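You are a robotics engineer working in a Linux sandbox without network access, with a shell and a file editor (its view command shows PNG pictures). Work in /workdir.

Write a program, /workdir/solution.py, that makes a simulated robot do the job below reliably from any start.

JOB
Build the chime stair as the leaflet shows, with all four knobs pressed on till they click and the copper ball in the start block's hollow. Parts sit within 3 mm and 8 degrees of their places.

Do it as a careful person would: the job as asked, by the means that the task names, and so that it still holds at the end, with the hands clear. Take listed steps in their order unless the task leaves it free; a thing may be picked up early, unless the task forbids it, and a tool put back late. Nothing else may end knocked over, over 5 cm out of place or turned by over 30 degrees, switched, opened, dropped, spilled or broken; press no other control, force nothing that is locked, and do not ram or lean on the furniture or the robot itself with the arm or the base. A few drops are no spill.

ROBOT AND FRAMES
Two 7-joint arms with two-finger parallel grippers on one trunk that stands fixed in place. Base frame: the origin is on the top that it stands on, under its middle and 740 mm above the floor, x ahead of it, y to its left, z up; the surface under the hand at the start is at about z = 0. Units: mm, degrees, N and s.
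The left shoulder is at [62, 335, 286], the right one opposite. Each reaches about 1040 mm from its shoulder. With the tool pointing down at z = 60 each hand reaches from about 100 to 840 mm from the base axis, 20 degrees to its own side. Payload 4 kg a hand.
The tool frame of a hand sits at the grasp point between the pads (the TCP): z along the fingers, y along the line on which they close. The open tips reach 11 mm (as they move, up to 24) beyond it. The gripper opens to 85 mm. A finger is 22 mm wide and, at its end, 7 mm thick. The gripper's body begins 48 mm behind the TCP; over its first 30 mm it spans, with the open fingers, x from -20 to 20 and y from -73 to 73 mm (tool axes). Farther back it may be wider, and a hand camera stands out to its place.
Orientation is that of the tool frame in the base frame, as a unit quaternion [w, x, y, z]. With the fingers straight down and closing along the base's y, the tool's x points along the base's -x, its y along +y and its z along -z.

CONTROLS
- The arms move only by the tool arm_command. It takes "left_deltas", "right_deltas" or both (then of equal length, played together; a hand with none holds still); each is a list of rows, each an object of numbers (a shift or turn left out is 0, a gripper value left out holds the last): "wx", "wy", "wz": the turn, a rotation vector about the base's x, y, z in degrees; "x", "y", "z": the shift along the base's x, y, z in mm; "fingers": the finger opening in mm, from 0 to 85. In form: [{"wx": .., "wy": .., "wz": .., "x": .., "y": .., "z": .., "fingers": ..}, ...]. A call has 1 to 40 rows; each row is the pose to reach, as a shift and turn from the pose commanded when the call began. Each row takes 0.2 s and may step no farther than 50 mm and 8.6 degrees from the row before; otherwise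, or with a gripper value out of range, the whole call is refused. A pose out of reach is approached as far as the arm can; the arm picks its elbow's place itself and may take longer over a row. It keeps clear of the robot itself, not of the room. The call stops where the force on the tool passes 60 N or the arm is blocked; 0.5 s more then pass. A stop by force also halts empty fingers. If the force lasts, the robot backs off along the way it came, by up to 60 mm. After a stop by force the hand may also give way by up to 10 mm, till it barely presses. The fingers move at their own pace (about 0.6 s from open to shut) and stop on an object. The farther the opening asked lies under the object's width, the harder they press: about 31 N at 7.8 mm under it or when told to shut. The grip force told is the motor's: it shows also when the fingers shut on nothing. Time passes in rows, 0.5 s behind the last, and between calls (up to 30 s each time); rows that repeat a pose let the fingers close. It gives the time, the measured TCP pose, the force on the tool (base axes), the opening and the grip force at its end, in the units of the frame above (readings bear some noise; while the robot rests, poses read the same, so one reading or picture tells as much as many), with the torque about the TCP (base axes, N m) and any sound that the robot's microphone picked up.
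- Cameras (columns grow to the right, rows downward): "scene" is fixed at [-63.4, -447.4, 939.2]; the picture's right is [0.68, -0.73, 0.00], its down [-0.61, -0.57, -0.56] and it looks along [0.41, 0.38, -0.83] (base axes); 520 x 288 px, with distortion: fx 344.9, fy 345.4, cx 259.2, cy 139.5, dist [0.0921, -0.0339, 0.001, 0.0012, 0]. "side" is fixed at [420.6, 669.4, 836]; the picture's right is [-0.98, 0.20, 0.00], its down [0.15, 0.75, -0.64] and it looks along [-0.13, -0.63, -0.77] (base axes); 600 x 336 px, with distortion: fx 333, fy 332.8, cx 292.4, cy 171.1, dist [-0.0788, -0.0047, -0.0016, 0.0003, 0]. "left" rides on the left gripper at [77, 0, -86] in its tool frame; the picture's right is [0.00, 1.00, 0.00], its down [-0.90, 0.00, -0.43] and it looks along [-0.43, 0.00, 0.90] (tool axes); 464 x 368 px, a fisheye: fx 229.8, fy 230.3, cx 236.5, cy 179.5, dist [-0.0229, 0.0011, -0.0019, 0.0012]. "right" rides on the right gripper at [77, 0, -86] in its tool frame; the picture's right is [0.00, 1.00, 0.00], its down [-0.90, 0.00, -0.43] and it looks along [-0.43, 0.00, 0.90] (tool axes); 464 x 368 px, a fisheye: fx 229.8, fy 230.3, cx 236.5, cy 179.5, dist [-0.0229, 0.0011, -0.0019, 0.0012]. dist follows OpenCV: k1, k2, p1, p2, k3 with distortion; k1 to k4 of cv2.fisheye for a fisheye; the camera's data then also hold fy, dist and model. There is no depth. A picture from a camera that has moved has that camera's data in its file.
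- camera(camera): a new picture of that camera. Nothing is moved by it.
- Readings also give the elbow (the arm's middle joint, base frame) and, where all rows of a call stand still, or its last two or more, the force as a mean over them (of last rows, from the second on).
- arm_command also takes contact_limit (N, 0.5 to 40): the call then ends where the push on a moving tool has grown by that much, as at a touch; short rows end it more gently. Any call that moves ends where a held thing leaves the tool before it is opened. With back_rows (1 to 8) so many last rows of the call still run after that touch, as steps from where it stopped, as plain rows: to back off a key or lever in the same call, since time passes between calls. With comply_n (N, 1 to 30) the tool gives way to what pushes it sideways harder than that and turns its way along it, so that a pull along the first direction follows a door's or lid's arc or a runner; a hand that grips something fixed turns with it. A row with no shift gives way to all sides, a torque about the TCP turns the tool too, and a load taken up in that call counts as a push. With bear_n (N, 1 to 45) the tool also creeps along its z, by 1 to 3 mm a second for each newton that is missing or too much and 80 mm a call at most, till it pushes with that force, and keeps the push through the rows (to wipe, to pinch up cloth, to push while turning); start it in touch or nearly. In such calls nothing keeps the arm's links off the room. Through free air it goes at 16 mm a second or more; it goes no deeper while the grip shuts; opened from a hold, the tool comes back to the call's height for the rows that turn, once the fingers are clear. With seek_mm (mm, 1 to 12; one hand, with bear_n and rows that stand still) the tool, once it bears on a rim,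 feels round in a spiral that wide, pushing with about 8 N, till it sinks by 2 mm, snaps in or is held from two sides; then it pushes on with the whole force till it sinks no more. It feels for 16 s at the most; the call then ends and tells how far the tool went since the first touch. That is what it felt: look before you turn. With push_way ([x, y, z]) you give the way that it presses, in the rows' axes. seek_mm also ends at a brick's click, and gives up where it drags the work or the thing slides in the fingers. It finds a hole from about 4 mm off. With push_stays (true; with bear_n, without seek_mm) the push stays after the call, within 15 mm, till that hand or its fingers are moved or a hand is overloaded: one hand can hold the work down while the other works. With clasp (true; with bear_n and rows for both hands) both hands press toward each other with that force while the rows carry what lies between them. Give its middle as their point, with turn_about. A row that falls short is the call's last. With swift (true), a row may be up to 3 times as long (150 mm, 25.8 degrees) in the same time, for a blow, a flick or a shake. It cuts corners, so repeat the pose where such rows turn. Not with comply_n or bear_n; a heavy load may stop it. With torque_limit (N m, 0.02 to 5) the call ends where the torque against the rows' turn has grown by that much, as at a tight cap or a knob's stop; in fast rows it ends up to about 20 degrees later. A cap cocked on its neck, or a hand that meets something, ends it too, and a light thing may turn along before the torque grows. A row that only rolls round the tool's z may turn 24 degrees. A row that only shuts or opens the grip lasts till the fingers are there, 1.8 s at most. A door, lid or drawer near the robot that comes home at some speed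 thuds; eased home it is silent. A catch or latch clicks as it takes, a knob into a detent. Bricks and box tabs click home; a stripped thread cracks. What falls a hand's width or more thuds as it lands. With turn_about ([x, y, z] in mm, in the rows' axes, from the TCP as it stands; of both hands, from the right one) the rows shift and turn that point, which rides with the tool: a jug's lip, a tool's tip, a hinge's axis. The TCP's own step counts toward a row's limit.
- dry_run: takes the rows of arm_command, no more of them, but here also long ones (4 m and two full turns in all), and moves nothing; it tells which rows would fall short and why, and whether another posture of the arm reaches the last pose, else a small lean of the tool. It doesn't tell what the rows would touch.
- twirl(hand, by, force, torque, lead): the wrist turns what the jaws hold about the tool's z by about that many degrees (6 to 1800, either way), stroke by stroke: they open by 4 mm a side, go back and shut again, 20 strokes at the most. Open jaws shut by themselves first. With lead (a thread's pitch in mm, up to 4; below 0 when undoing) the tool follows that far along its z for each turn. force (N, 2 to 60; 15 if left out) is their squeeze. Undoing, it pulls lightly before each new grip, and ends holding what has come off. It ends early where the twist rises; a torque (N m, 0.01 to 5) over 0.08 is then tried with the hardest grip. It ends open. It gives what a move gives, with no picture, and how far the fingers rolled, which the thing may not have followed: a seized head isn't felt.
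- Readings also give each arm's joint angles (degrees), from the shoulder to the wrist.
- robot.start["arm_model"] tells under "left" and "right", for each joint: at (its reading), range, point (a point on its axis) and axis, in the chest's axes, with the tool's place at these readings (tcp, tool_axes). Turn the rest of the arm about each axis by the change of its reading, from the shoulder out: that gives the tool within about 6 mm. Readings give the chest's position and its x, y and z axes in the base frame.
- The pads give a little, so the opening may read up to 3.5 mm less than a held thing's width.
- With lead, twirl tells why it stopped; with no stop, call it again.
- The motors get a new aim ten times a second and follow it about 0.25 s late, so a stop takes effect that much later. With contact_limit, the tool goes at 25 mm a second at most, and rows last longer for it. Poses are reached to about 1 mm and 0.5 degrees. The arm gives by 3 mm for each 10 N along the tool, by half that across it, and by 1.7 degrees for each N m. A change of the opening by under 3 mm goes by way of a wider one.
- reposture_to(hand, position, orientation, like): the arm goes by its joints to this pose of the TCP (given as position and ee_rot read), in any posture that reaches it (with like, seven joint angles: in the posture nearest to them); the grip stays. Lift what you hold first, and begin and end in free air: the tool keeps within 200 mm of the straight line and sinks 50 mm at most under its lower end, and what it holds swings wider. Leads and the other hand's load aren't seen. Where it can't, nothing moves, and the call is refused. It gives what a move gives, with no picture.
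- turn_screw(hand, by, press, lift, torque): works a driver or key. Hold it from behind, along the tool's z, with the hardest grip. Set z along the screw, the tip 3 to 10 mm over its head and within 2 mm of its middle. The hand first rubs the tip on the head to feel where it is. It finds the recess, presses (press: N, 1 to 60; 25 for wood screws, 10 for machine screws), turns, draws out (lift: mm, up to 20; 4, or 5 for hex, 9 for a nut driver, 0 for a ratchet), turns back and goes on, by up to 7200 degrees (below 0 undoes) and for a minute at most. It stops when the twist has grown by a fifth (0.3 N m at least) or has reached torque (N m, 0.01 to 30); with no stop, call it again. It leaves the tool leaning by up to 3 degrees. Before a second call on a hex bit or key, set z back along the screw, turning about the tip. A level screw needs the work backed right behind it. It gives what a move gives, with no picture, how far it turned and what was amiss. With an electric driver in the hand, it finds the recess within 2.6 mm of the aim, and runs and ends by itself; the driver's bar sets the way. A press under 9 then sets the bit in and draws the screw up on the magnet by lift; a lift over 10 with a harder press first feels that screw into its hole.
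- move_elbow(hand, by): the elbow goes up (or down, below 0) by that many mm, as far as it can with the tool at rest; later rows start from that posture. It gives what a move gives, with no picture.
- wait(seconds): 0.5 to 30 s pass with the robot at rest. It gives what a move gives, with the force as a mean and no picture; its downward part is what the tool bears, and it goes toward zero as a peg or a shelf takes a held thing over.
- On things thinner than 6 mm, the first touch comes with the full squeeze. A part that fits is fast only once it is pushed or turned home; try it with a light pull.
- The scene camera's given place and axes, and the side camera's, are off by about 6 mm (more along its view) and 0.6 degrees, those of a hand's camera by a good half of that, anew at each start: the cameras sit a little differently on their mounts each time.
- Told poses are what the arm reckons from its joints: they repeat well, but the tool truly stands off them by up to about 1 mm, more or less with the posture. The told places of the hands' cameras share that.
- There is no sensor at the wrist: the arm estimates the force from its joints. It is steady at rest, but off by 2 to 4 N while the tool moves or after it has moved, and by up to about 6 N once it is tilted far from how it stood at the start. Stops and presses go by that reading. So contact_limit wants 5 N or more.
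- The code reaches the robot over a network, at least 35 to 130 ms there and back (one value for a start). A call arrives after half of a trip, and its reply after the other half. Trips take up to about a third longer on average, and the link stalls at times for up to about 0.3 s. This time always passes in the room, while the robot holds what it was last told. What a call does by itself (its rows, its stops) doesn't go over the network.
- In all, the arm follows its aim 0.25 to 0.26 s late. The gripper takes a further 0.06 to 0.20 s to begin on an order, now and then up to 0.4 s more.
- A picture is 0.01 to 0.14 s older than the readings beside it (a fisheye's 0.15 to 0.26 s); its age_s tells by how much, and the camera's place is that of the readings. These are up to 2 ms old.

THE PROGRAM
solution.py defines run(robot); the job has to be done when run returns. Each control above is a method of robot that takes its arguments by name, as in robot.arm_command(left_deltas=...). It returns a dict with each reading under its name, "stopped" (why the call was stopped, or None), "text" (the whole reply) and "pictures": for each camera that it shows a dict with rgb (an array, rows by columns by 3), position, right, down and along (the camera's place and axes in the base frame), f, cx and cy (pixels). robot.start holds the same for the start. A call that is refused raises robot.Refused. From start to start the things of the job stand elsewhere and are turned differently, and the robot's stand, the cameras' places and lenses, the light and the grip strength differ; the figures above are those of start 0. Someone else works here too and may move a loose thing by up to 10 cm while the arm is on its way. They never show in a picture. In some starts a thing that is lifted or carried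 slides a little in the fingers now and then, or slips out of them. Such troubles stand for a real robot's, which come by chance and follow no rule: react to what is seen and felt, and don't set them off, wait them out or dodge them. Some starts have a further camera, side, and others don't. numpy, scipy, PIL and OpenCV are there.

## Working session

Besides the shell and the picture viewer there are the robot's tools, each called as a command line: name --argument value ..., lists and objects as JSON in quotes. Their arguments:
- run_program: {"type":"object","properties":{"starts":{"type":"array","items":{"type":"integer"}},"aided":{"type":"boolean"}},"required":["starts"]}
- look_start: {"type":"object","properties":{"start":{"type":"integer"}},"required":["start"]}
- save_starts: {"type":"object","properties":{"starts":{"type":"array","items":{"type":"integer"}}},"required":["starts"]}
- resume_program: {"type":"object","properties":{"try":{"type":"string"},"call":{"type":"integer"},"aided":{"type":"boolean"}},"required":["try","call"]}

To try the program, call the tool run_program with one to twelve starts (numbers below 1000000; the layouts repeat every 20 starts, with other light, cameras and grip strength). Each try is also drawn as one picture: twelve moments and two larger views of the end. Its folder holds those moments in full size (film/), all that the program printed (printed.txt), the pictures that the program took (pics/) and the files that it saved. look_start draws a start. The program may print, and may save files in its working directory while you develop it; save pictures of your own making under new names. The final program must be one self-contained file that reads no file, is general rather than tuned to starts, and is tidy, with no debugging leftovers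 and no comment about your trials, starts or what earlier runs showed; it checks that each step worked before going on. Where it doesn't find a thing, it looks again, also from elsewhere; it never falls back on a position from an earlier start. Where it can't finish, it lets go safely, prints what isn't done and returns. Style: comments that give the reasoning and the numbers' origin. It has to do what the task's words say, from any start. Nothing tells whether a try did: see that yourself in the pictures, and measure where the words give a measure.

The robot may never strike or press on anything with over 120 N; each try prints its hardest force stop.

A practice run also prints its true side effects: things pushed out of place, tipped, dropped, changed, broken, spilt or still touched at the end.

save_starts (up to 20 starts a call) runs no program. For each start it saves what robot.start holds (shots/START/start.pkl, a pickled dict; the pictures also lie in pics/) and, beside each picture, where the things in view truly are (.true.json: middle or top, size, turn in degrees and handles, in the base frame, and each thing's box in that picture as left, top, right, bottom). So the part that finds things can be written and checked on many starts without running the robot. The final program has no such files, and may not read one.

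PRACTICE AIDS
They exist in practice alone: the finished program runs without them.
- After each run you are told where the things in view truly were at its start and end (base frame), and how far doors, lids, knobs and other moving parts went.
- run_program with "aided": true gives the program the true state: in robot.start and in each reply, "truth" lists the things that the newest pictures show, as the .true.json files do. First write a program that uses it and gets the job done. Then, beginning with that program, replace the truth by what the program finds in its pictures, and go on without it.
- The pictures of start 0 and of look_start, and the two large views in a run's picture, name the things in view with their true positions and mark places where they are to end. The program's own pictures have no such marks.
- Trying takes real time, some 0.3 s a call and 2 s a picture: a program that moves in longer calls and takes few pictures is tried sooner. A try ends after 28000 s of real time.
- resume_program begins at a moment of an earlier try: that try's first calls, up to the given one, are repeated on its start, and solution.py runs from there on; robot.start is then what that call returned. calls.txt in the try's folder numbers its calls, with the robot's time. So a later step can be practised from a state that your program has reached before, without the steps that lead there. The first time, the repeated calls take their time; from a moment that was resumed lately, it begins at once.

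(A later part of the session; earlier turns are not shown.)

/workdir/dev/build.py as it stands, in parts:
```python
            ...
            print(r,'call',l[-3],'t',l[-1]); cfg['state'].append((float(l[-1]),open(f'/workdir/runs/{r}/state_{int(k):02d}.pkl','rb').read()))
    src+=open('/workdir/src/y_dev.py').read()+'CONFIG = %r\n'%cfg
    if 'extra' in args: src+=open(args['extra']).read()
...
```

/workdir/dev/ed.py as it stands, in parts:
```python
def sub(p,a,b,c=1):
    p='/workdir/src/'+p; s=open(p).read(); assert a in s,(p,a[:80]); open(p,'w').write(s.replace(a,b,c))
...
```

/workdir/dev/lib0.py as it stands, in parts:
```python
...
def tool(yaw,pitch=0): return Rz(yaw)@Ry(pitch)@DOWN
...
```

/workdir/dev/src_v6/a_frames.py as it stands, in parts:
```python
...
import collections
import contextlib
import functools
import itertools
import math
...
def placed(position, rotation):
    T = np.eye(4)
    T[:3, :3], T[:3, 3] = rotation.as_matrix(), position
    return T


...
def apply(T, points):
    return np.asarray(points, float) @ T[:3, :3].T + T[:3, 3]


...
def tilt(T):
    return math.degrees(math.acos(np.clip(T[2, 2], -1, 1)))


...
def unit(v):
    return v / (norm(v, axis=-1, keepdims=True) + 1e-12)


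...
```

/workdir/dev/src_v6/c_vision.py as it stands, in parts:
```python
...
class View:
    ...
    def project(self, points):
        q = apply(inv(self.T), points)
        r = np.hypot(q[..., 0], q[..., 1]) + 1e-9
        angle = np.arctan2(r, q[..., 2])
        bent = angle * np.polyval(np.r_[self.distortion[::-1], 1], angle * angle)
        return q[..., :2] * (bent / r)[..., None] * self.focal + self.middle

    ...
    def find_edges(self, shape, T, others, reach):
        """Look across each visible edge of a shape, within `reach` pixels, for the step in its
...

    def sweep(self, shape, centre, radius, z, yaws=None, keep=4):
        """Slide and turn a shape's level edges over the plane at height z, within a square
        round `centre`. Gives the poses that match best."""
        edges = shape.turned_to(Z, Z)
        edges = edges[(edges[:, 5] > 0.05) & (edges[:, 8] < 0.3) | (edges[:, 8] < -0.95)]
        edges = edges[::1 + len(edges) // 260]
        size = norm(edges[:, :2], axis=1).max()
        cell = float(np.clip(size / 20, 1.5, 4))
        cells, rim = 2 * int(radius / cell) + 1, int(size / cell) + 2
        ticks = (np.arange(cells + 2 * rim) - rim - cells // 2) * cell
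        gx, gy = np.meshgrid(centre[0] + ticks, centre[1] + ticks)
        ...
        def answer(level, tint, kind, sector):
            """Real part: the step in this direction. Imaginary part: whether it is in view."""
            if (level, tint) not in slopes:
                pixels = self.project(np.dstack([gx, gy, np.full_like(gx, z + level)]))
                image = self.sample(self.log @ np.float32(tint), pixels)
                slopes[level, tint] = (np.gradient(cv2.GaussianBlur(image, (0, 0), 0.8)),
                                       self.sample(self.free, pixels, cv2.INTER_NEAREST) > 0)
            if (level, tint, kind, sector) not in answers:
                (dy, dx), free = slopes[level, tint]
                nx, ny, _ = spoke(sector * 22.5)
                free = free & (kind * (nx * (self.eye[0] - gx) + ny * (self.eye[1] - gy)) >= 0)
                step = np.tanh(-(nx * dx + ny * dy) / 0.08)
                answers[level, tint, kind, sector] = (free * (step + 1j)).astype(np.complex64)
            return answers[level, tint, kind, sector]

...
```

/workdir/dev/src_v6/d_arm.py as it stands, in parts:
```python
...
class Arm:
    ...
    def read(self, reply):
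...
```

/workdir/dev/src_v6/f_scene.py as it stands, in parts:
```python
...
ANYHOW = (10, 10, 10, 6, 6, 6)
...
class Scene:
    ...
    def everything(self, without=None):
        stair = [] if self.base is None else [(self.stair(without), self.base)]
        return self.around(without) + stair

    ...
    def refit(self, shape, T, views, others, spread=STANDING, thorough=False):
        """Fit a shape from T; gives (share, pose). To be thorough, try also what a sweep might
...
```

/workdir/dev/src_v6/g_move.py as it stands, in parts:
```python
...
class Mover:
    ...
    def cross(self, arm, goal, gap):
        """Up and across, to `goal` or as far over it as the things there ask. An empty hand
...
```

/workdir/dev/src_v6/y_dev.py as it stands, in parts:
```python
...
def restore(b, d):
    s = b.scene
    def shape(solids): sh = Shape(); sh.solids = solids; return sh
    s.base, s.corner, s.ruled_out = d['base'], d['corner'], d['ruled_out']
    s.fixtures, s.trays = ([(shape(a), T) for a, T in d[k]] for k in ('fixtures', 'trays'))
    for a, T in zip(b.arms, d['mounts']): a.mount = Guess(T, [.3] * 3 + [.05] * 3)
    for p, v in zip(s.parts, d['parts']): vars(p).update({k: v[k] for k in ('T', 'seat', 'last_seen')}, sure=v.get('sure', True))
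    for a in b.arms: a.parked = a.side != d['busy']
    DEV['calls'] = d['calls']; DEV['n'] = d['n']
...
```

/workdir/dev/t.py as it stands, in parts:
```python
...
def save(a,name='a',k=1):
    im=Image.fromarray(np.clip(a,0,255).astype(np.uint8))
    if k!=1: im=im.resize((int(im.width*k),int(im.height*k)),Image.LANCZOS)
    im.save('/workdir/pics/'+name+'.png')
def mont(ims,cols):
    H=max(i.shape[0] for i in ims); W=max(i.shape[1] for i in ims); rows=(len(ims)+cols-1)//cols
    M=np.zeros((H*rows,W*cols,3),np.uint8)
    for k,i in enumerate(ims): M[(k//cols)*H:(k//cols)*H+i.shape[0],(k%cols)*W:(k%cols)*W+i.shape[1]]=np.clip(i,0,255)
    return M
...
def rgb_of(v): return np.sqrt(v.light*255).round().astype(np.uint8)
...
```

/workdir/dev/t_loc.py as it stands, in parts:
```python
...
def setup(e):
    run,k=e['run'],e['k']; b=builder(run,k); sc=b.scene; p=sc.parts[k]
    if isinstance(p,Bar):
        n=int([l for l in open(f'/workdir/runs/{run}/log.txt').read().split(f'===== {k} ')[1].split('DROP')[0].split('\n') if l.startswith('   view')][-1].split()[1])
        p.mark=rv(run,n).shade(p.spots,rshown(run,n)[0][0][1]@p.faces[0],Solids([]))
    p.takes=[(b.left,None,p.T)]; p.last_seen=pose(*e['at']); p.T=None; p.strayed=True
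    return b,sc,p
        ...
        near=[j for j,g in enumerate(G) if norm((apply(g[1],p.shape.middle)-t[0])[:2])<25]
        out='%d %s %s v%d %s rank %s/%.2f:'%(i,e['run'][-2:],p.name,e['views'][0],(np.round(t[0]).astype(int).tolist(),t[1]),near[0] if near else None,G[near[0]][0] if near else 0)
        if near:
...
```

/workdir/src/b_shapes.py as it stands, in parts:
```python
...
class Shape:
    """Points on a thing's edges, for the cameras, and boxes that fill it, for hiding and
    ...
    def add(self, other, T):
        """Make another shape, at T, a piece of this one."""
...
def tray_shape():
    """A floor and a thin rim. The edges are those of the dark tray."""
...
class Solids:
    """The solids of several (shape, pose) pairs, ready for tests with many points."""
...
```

```bash
cd /workdir; export OMP_NUM_THREADS=1 OPENBLAS_NUM_THREADS=1; python3 - <<'E'
exec(open('dev/ed.py').read())
sub('a_frames.py','import contextlib\n','import contextlib\nimport copy\n')
sub('c_vision.py','''    def sweep(self, shape, centre''','''    def without(self, placed):
        """The picture with the edges of these (shape, pose) pairs blanked out where they show,
        so that they can't be taken for those of something else."""
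        view = copy.copy(self)
        view.free = self.free.copy()
        for k, (shape, T) in enumerate(placed):
            points, normal, offset, weight = self.find_edges(
                shape, T, Solids(placed[:k] + placed[k + 1:]), 2)
            for pixel in (self.project(points) + offset[:, None] * normal)[weight > 0.3]:
                cv2.circle(view.free, pixel.round().astype(int).tolist(), 2, 0, -1)
        return view

    def sweep(self, shape, centre''')
E
cat > /tmp/sw4.py <<'E'
exec(open('/workdir/dev/t_loc.py').read().rsplit('if __name__',1)[0])
ims=[]
for i,e in enumerate(EP):
    if e['k']>1 or not e['first']: continue
    b,sc,p=setup(e); v=rv(e['run'],e['views'][0]); t=e['truth']; others=sc.everything(p); print(i,e['run'],e['views'][0],t); v=v.without(others); im=rgb_of(v); im[v.free==0]=(255,0,255); ims.append(im)
    for r,rest in enumerate(p.rests):
        shape=Shape(); shape.add(p.shape,rest); out=''
        if r: shape.edges=shape.edges[shape.edges[:,9]>0]
        for z in (4,22,45):
            L=v.sweep(shape,v.tool[:2,3],240,z,keep=6); R=[sc.refit(p.shape,T@rest,[v],others,ANYHOW) for T in L]
            out+=' z%d:'%z+''.join(' %d%s'%(100*s,'*' if norm(apply(T,p.shape.middle)-t[0])<10 else '+' if norm((apply(T,p.shape.middle)-t[0])[:2])<25 else '') for s,T in R)
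        print('  ',r,out)
save(mont(ims[:2],2))
E
python3 /tmp/sw4.py
```

```text
0 015_start60 17 ([380.0, 185.0, 24.0], 91, -88.0)Traceback (most recent call last):
  File "/tmp/sw4.py", line 5, in <module>
    b,sc,p=setup(e); v=rv(e['run'],e['views'][0]); t=e['truth']; others=sc.everything(p); print(i,e['run'],e['views'][0],t); v=v.without(others); im=rgb_of(v); im[v.free==0]=(255,0,255); ims.append(im)
                                                                                                                               ~~~~~~~~~^^^^^^^^
  File "/workdir/src/c_vision.py", line 160, in without
    points, normal, offset, weight = self.find_edges(
                                     ~~~~~~~~~~~~~~~^
        shape, T, Solids(placed[:k] + placed[k + 1:]), 2)
        ^^^^^^^^^^^^^^^^^^^^^^^^^^^^^^^^^^^^^^^^^^^^^^^^^
  File "/workdir/src/c_vision.py", line 126, in find_edges
    seen = self.shows(points) & (norm(along, axis=1) > 0.2)
           ~~~~~~~~~~^^^^^^^^
  File "/workdir/src/c_vision.py", line 71, in shows
    return self.sample(self.free, pixels, cv2.INTER_NEAREST)[:, 0] > 0
           ~~~~~~~~~~~^^^^^^^^^^^^^^^^^^^^^^^^^^^^^^^^^^^^^^
  File "/workdir/src/c_vision.py", line 67, in sample
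    return cv2.remap(image, pixels.astype(np.float32), None, mode)
           ~~~~~~~~~^^^^^^^^^^^^^^^^^^^^^^^^^^^^^^^^^^^^^^^^^^^^^^
cv2.error: OpenCV(4.12.0) /io/opencv/modules/imgproc/src/imgwarp.cpp:1703: error: (-215:Assertion failed) !_map1.empty() in function 'remap'
```

View /workdir/pics/a.png

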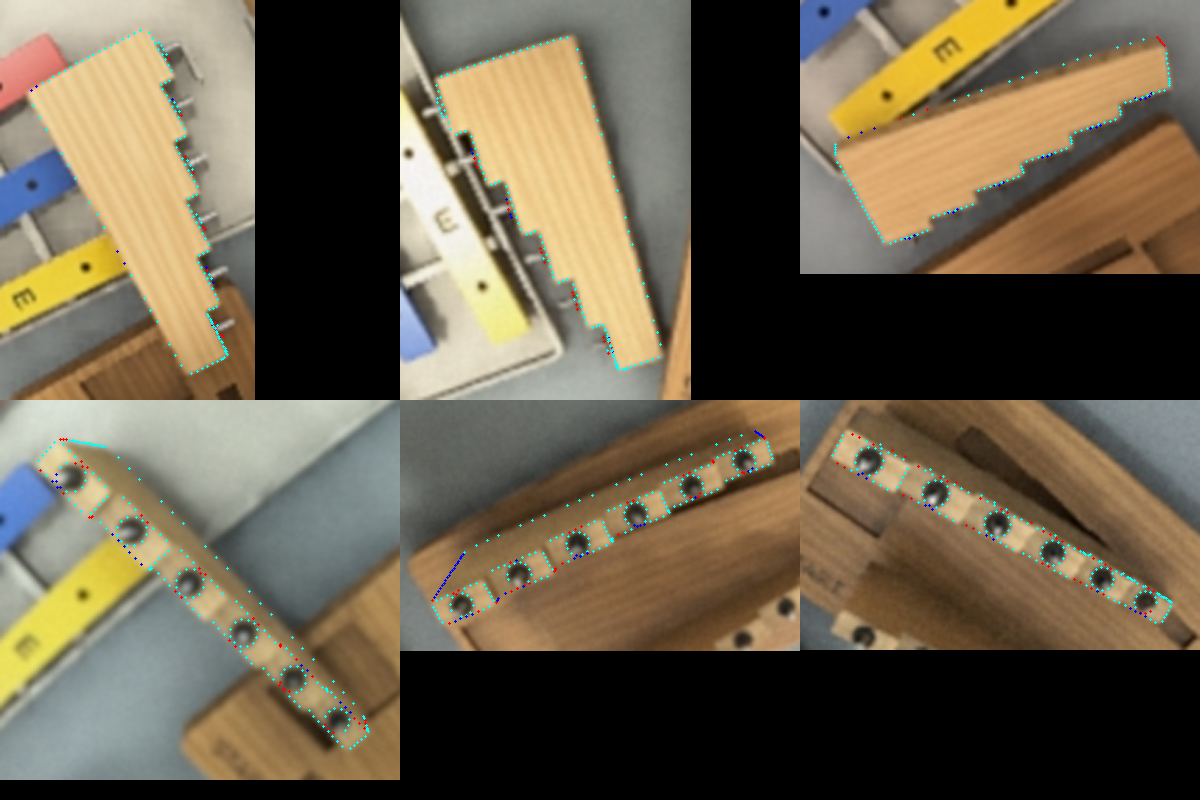

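```bash
cd /workdir; export OMP_NUM_THREADS=1 OPENBLAS_NUM_THREADS=1; python3 - <<'E'
exec(open('dev/ed.py').read())
sub('c_vision.py','''        return cv2.remap(image, pixels.astype(np.float32), None, mode)
''','''        if not pixels.size:
            return np.zeros(pixels.shape[:2] + image.shape[2:])
        return cv2.remap(image, pixels.astype(np.float32), None, mode)
''')
sub('y_dev.py','''    for a, T in zip(b.arms, d['mounts'])''','''    for sh, _ in s.trays: sh.edges = tray_shape().edges
    for a, T in zip(b.arms, d['mounts'])''')
E
python3 /tmp/sw4.py
```

```text
0 015_start60 17 ([380.0, 185.0, 24.0], 91, -88.0)
   0  z4: 9 5 8 11 11 17 z22: 14 13 27 37 4 22 z45: 21 22 39 21 10 9
   1  z4: 13 12 18 21 12 20 z22: 13 10 5 16 10 20 z45: 22 8 19 9 19 23
   2  z4: 19 16 8 12 18 21 z22: 12 22 16 20 18 18 z45: 18 19 15 10 10 14
13 015_start65 14 ([375.0, 97.0, 46.0], 6, -88.0)
   0  z4: 77* 62+ 52+ 51 48 46 z22: 50 62+ 16 46 51+ 37 z45: 51 48+ 41 55 10 38
   1  z4: 9 28+ 17 16 22 22 z22: 17 27+ 29 30 21 22 z45: 32 22+ 16 23 35 19
   2  z4: 11 12 27 14 27+ 25 z22: 23 10 26 29 20+ 20 z45: 18 13 17 31 19 25
20 015_start66 14 ([330.0, 122.0, 54.0], 9, -84.0)
   0  z4: 19 18 28 75* 5 54 z22: 54 19 5 24 74* 20 z45: 21 19 5 28 43 19
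   1  z4: 32 6 18+ 14 16 22 z22: 24 21 19 15+ 16 15 z45: 15 15 14* 18 21 12
   2  z4: 23 2 16 12 10 20+ z22: 28 21 26 8 8 15 z45: 22 12 26 11 19 18
31 015_start69 17 ([276.0, 238.0, 10.0], 84, 172.0)
   0  z4: 49+ 12 29 50 13 10 z22: 56 23 13 51 40 14+ z45: 15 21 11 14 16 12
   1  z4: 74* 14 18 13 11 6 z22: 23 17 73* 23 12 30 z45: 18 19 19 17 23 10
   2  z4: 21 5 21 20 27 12 z22: 20 18 8 20 30 20 z45: 17 21 24 18 9 7
40 015_start70 19 ([383.0, 212.0, 60.0], 0, -98.0)
   0  z4: 27 38+ 35 30 14 22 z22: 32 36 16 28 27 6 z45: 21 25 29 17 22 21
   1  z4: 17 15 9 11 18 16+ z22: 19 15 17+ 13 11 15 z45: 17 25 16 16 20 19
   2  z4: 18 19 17 15 17 22 z22: 21 21 15 22+ 20 18 z45: 22 23+ 17 19 17 13
45 015_start72 19 ([370.0, 4.0, 60.0], 0, -166.0)
   0  z4: 22 20 32 17 35 72* z22: 19 13 25 11 24 31 z45: 20 29 18 21 20 24
   1  z4: 21 9 15 20 24 21 z22: 10 14 25 17 22 15 z45: 13 18 18 24 16 18
   2  z4: 13 19 16 0 19 17 z22: 20 20 19 17 21 16 z45: 15 19 13 19 26 14
50 015_start73 15 ([289.0, 119.0, 9.0], 106, -18.0)
   0  z4: 11 10 27 13 4 19 z22: 22 7 15 12 8 11 z45: 26 24 10 13 19 9
   1  z4: 72* 15 35 35 0 13 z22: 71* 35 26 24 33 23 z45: 28+ 27 24 34+ 21 21
   2  z4: 27 11 22 6 5 11 z22: 27 21 25 31 41 18 z45: 32+ 32 29 4 20 27
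59 015_start75 26 ([404.0, 357.0, 51.0], 7, -77.0)
   0  z4: 23 84* 66 14 10 65 z22: 84* 62+ 14 13 64 53 z45: 15 76* 64 17 57+ 53
   1  z4: 17 15 9 26 20 13 z22: 27 11 29 17 18 33 z45: 33 22 21 17 16 21
   2  z4: 8 17 11 7 15 23 z22: 29 34 13 16 26 21 z45: 37 38 30 14 20 17
```

View /workdir/pics/a.png

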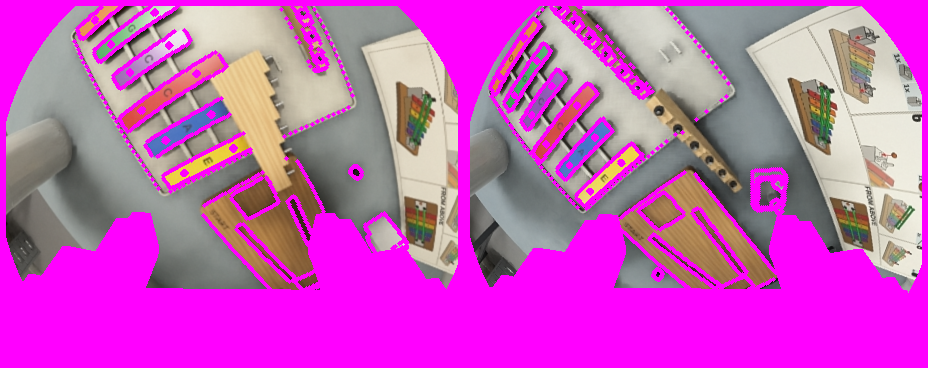

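```bash
cd /workdir; export OMP_NUM_THREADS=1 OPENBLAS_NUM_THREADS=1; python3 - <<'E'
exec(open('dev/ed.py').read())
sub('c_vision.py','''    def sweep(self, shape, centre, radius, z, yaws=None, keep=4):
        """Slide and turn a shape's level edges over the plane at height z, within a square
        round `centre`. Gives the poses that match best."""''','''    def sweep(self, shape, centre, radius, z, yaws=None, keep=4, reverse=-1.0):
        """Slide and turn a shape's level edges over the plane at height z, within a square
        round `centre`. Gives the poses that match best. A step the wrong way counts `reverse`."""''')
sub('c_vision.py','''                step = np.tanh(-(nx * dx + ny * dy) / 0.08)
''','''                step = np.tanh(-(nx * dx + ny * dy) / 0.08)
                step = np.maximum(step, -reverse * step)
''')
E
cat > /tmp/sw4.py <<'E'
exec(open('/workdir/dev/t_loc.py').read().rsplit('if __name__',1)[0])
if 'r3' in sys.argv: exec(open('/workdir/src/c_vision.py').read().replace("tolist(), 2, 0, -1)","tolist(), 3, 0, -1)"))
for i,e in enumerate(EP):
    if e['k'] not in (0,1,13,14) or not e['first']: continue
    b,sc,p=setup(e); v=rv(e['run'],e['views'][0]); t=e['truth']; others=sc.everything(p); v=v.without(others); out='%d %s %s'%(i,p.name,t[1])
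    r=0 if t[1]<45 else 2 if i==0 else 1; rest=p.rests[r]
    shape=Shape(period=360 if tilt(rest) else p.shape.period); shape.add(p.shape,rest)
    for drop in (0,1):
      if drop and (not r or e['k']>1): continue
      if drop: shape.edges=shape.edges[shape.edges[:,9]>0]
      for rev in (-1,0,.6):
        out+='\n    drop%d rev%.1f'%(drop,rev)
        for z in (4,22,45,85):
            L=v.sweep(shape,v.tool[:2,3],240,z,keep=8,reverse=rev); R=[sc.refit(p.shape,T@rest,[v],others,ANYHOW) for T in L]
            hit=[(j,int(100*s)) for j,(s,T) in enumerate(R) if norm(np.cross(apply(T,p.shape.middle)-t[0],unit(t[0]-v.eye)))<8 and s>.35]
            out+=' z%d:%s'%(z,hit[:1])
    print(out)
E
(python3 /tmp/sw4.py > /tmp/a.txt &); python3 /tmp/sw4.py r3 > /tmp/b.txt; sleep 5; paste /tmp/a.txt /tmp/b.txt | column -t -s $'\t' | cut -c1-170
```

```text
bash: column: command not found
```

```bash
paste /tmp/a.txt /tmp/b.txt | sed 's/[][()]//g; s/, /\//g; s/\t */   || /' | cut -c1-150
```

```text
0 stringer 91   || 0 stringer 91
    drop0 rev-1.0 z4: z22: z45: z85:   || drop0 rev-1.0 z4: z22: z45: z85:
    drop0 rev0.0 z4: z22:7/77 z45: z85:   || drop0 rev0.0 z4:3/76 z22:1/76 z45: z85:
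    drop0 rev0.6 z4:7/76 z22:0/77 z45: z85:   || drop0 rev0.6 z4:2/76 z22:0/76 z45:7/76 z85:
    drop1 rev-1.0 z4: z22: z45: z85:   || drop1 rev-1.0 z4:4/76 z22:1/76 z45: z85:
    drop1 rev0.0 z4: z22:1/77 z45: z85:   || drop1 rev0.0 z4:2/76 z22:0/76 z45:7/71 z85:
    drop1 rev0.6 z4:6/76 z22:0/77 z45: z85:   || drop1 rev0.6 z4:0/76 z22:0/76 z45:5/71 z85:
6 knob 0   || 6 knob 0
    drop0 rev-1.0 z4: z22: z45: z85:   || drop0 rev-1.0 z4: z22: z45: z85:
    drop0 rev0.0 z4: z22: z45: z85:3/46   || drop0 rev0.0 z4: z22: z45: z85:
    drop0 rev0.6 z4: z22: z45: z85:2/46   || drop0 rev0.6 z4: z22: z45: z85:
11 knob 0   || 11 knob 0
    drop0 rev-1.0 z4:0/61 z22:0/75 z45:0/75 z85:1/62   || drop0 rev-1.0 z4:0/61 z22:0/75 z45:0/75 z85:1/62
    drop0 rev0.0 z4:0/61 z22:0/75 z45:0/75 z85:1/62   || drop0 rev0.0 z4:0/61 z22:0/75 z45:0/75 z85:1/62
    drop0 rev0.6 z4:0/61 z22:0/75 z45:0/75 z85:1/62   || drop0 rev0.6 z4:0/61 z22:0/75 z45:0/75 z85:1/62
13 stringer 6   || 13 stringer 6
    drop0 rev-1.0 z4:0/77 z22:7/64 z45: z85:   || drop0 rev-1.0 z4:0/77 z22:3/78 z45:6/47 z85:
    drop0 rev0.0 z4:0/77 z22:2/64 z45:3/48 z85:   || drop0 rev0.0 z4:0/77 z22:2/78 z45:1/47 z85:
    drop0 rev0.6 z4:0/77 z22:0/50 z45:2/48 z85:   || drop0 rev0.6 z4:0/77 z22:0/48 z45:1/47 z85:
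20 stringer 9   || 20 stringer 9
    drop0 rev-1.0 z4:3/75 z22:4/74 z45: z85:   || drop0 rev-1.0 z4:0/73 z22: z45:6/38 z85:
    drop0 rev0.0 z4:1/74 z22:1/74 z45: z85:   || drop0 rev0.0 z4:0/74 z22:0/73 z45: z85:
    drop0 rev0.6 z4:0/74 z22:0/74 z45:4/74 z85:   || drop0 rev0.6 z4:0/73 z22:0/73 z45: z85:
28 knob 0   || 28 knob 0
    drop0 rev-1.0 z4: z22:0/62 z45:0/52 z85:1/54   || drop0 rev-1.0 z4: z22:0/57 z45:0/54 z85:2/58
    drop0 rev0.0 z4: z22:0/62 z45:0/52 z85:1/54   || drop0 rev0.0 z4: z22:0/57 z45:0/54 z85:2/58
    drop0 rev0.6 z4: z22:0/62 z45:0/52 z85:1/54   || drop0 rev0.6 z4: z22:0/57 z45:0/54 z85:2/58
30 knob 0   || 30 knob 0
    drop0 rev-1.0 z4:0/75 z22:0/75 z45:0/75 z85:0/42   || drop0 rev-1.0 z4:0/75 z22:0/75 z45:0/75 z85:0/42
    drop0 rev0.0 z4:0/75 z22:0/75 z45:0/75 z85:0/42   || drop0 rev0.0 z4:0/75 z22:0/75 z45:0/75 z85:0/42
    drop0 rev0.6 z4:0/75 z22:0/75 z45:0/75 z85:0/42   || drop0 rev0.6 z4:0/75 z22:0/75 z45:0/75 z85:0/42
31 stringer 84   || 31 stringer 84
    drop0 rev-1.0 z4: z22: z45: z85:   || drop0 rev-1.0 z4: z22: z45: z85:
    drop0 rev0.0 z4:2/74 z22: z45: z85:   || drop0 rev0.0 z4:1/72 z22:3/72 z45: z85:
    drop0 rev0.6 z4:1/74 z22:4/73 z45: z85:   || drop0 rev0.6 z4:1/72 z22:1/72 z45: z85:
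    drop1 rev-1.0 z4:0/74 z22:2/73 z45: z85:   || drop1 rev-1.0 z4:0/72 z22:0/72 z45: z85:
    drop1 rev0.0 z4:0/74 z22:2/73 z45: z85:   || drop1 rev0.0 z4:0/72 z22:1/72 z45: z85:
    drop1 rev0.6 z4:0/74 z22:3/73 z45: z85:   || drop1 rev0.6 z4:0/72 z22:1/72 z45: z85:
40 stringer 0   || 40 stringer 0
    drop0 rev-1.0 z4: z22: z45: z85:   || drop0 rev-1.0 z4: z22: z45: z85:
    drop0 rev0.0 z4: z22: z45: z85:   || drop0 rev0.0 z4: z22: z45: z85:
    drop0 rev0.6 z4: z22: z45: z85:   || drop0 rev0.6 z4: z22: z45: z85:
43 knob 0   || 43 knob 0
    drop0 rev-1.0 z4:0/80 z22:0/80 z45:0/80 z85:1/71   || drop0 rev-1.0 z4:0/80 z22:0/80 z45:0/80 z85:1/71
    drop0 rev0.0 z4:0/80 z22:0/80 z45:0/80 z85:1/71   || drop0 rev0.0 z4:0/80 z22:0/80 z45:0/80 z85:1/71
    drop0 rev0.6 z4:0/80 z22:0/80 z45:0/80 z85:4/71   || drop0 rev0.6 z4:0/80 z22:0/80 z45:0/80 z85:4/71
44 knob 0   || 44 knob 0
    drop0 rev-1.0 z4: z22: z45: z85:   || drop0 rev-1.0 z4: z22: z45: z85:
    drop0 rev0.0 z4: z22: z45: z85:   || drop0 rev0.0 z4: z22: z45: z85:
    drop0 rev0.6 z4: z22: z45: z85:   || drop0 rev0.6 z4: z22: z45: z85:
45 stringer 0   || 45 stringer 0
    drop0 rev-1.0 z4:5/72 z22: z45: z85:   || drop0 rev-1.0 z4: z22:7/73 z45: z85:
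    drop0 rev0.0 z4:3/72 z22:4/70 z45: z85:   || drop0 rev0.0 z4:5/70 z22:5/73 z45: z85:
    drop0 rev0.6 z4:3/72 z22:3/73 z45: z85:   || drop0 rev0.6 z4:3/70 z22:3/68 z45: z85:
48 knob 0   || 48 knob 0
    drop0 rev-1.0 z4: z22: z45: z85:   || drop0 rev-1.0 z4: z22: z45: z85:
    drop0 rev0.0 z4: z22: z45: z85:   || drop0 rev0.0 z4: z22: z45: z85:
    drop0 rev0.6 z4: z22: z45: z85:   || drop0 rev0.6 z4: z22: z45: z85:
50 stringer 106   || 50 stringer 106
    drop0 rev-1.0 z4: z22: z45: z85:   || drop0 rev-1.0 z4: z22: z45: z85:
    drop0 rev0.0 z4:2/72 z22:3/71 z45: z85:   || drop0 rev0.0 z4:1/71 z22:4/70 z45: z85:
    drop0 rev0.6 z4:0/72 z22:0/71 z45:5/36 z85:   || drop0 rev0.6 z4:0/71 z22:0/70 z45:4/37 z85:
    drop1 rev-1.0 z4:0/72 z22:0/71 z45: z85:   || drop1 rev-1.0 z4:0/71 z22:0/70 z45:2/37 z85:
    drop1 rev0.0 z4:0/72 z22:0/71 z45:3/36 z85:   || drop1 rev0.0 z4:0/71 z22:0/70 z45:1/37 z85:
    drop1 rev0.6 z4:0/72 z22:0/71 z45:3/36 z85:   || drop1 rev0.6 z4:0/71 z22:0/70 z45:2/37 z85:
59 stringer 7   || 59 stringer 7
    drop0 rev-1.0 z4:1/84 z22:0/84 z45:1/76 z85:   || drop0 rev-1.0 z4:0/84 z22:0/84 z45:0/74 z85:
    drop0 rev0.0 z4:0/84 z22:0/84 z45:0/76 z85:   || drop0 rev0.0 z4:0/84 z22:0/84 z45:0/74 z85:
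    drop0 rev0.6 z4:0/84 z22:0/84 z45:0/71 z85:   || drop0 rev0.6 z4:0/84 z22:0/84 z45:0/74 z85:
64 knob 0   || 64 knob 0
    drop0 rev-1.0 z4:0/75 z22:0/75 z45:0/68 z85:1/52   || drop0 rev-1.0 z4:0/75 z22:0/75 z45:0/68 z85:1/52
    drop0 rev0.0 z4:0/75 z22:0/75 z45:0/68 z85:2/52   || drop0 rev0.0 z4:0/75 z22:0/75 z45:0/68 z85:2/52
    drop0 rev0.6 z4:0/75 z22:0/75 z45:0/68 z85:2/52   || drop0 rev0.6 z4:0/75 z22:0/75 z45:0/68 z85:2/52
65 knob 0   || 65 knob 0
    drop0 rev-1.0 z4: z22: z45: z85:   || drop0 rev-1.0 z4: z22: z45: z85:
    drop0 rev0.0 z4: z22: z45: z85:   || drop0 rev0.0 z4: z22: z45: z85:
    drop0 rev0.6 z4: z22: z45: z85:   || drop0 rev0.6 z4: z22: z45: z85:
```

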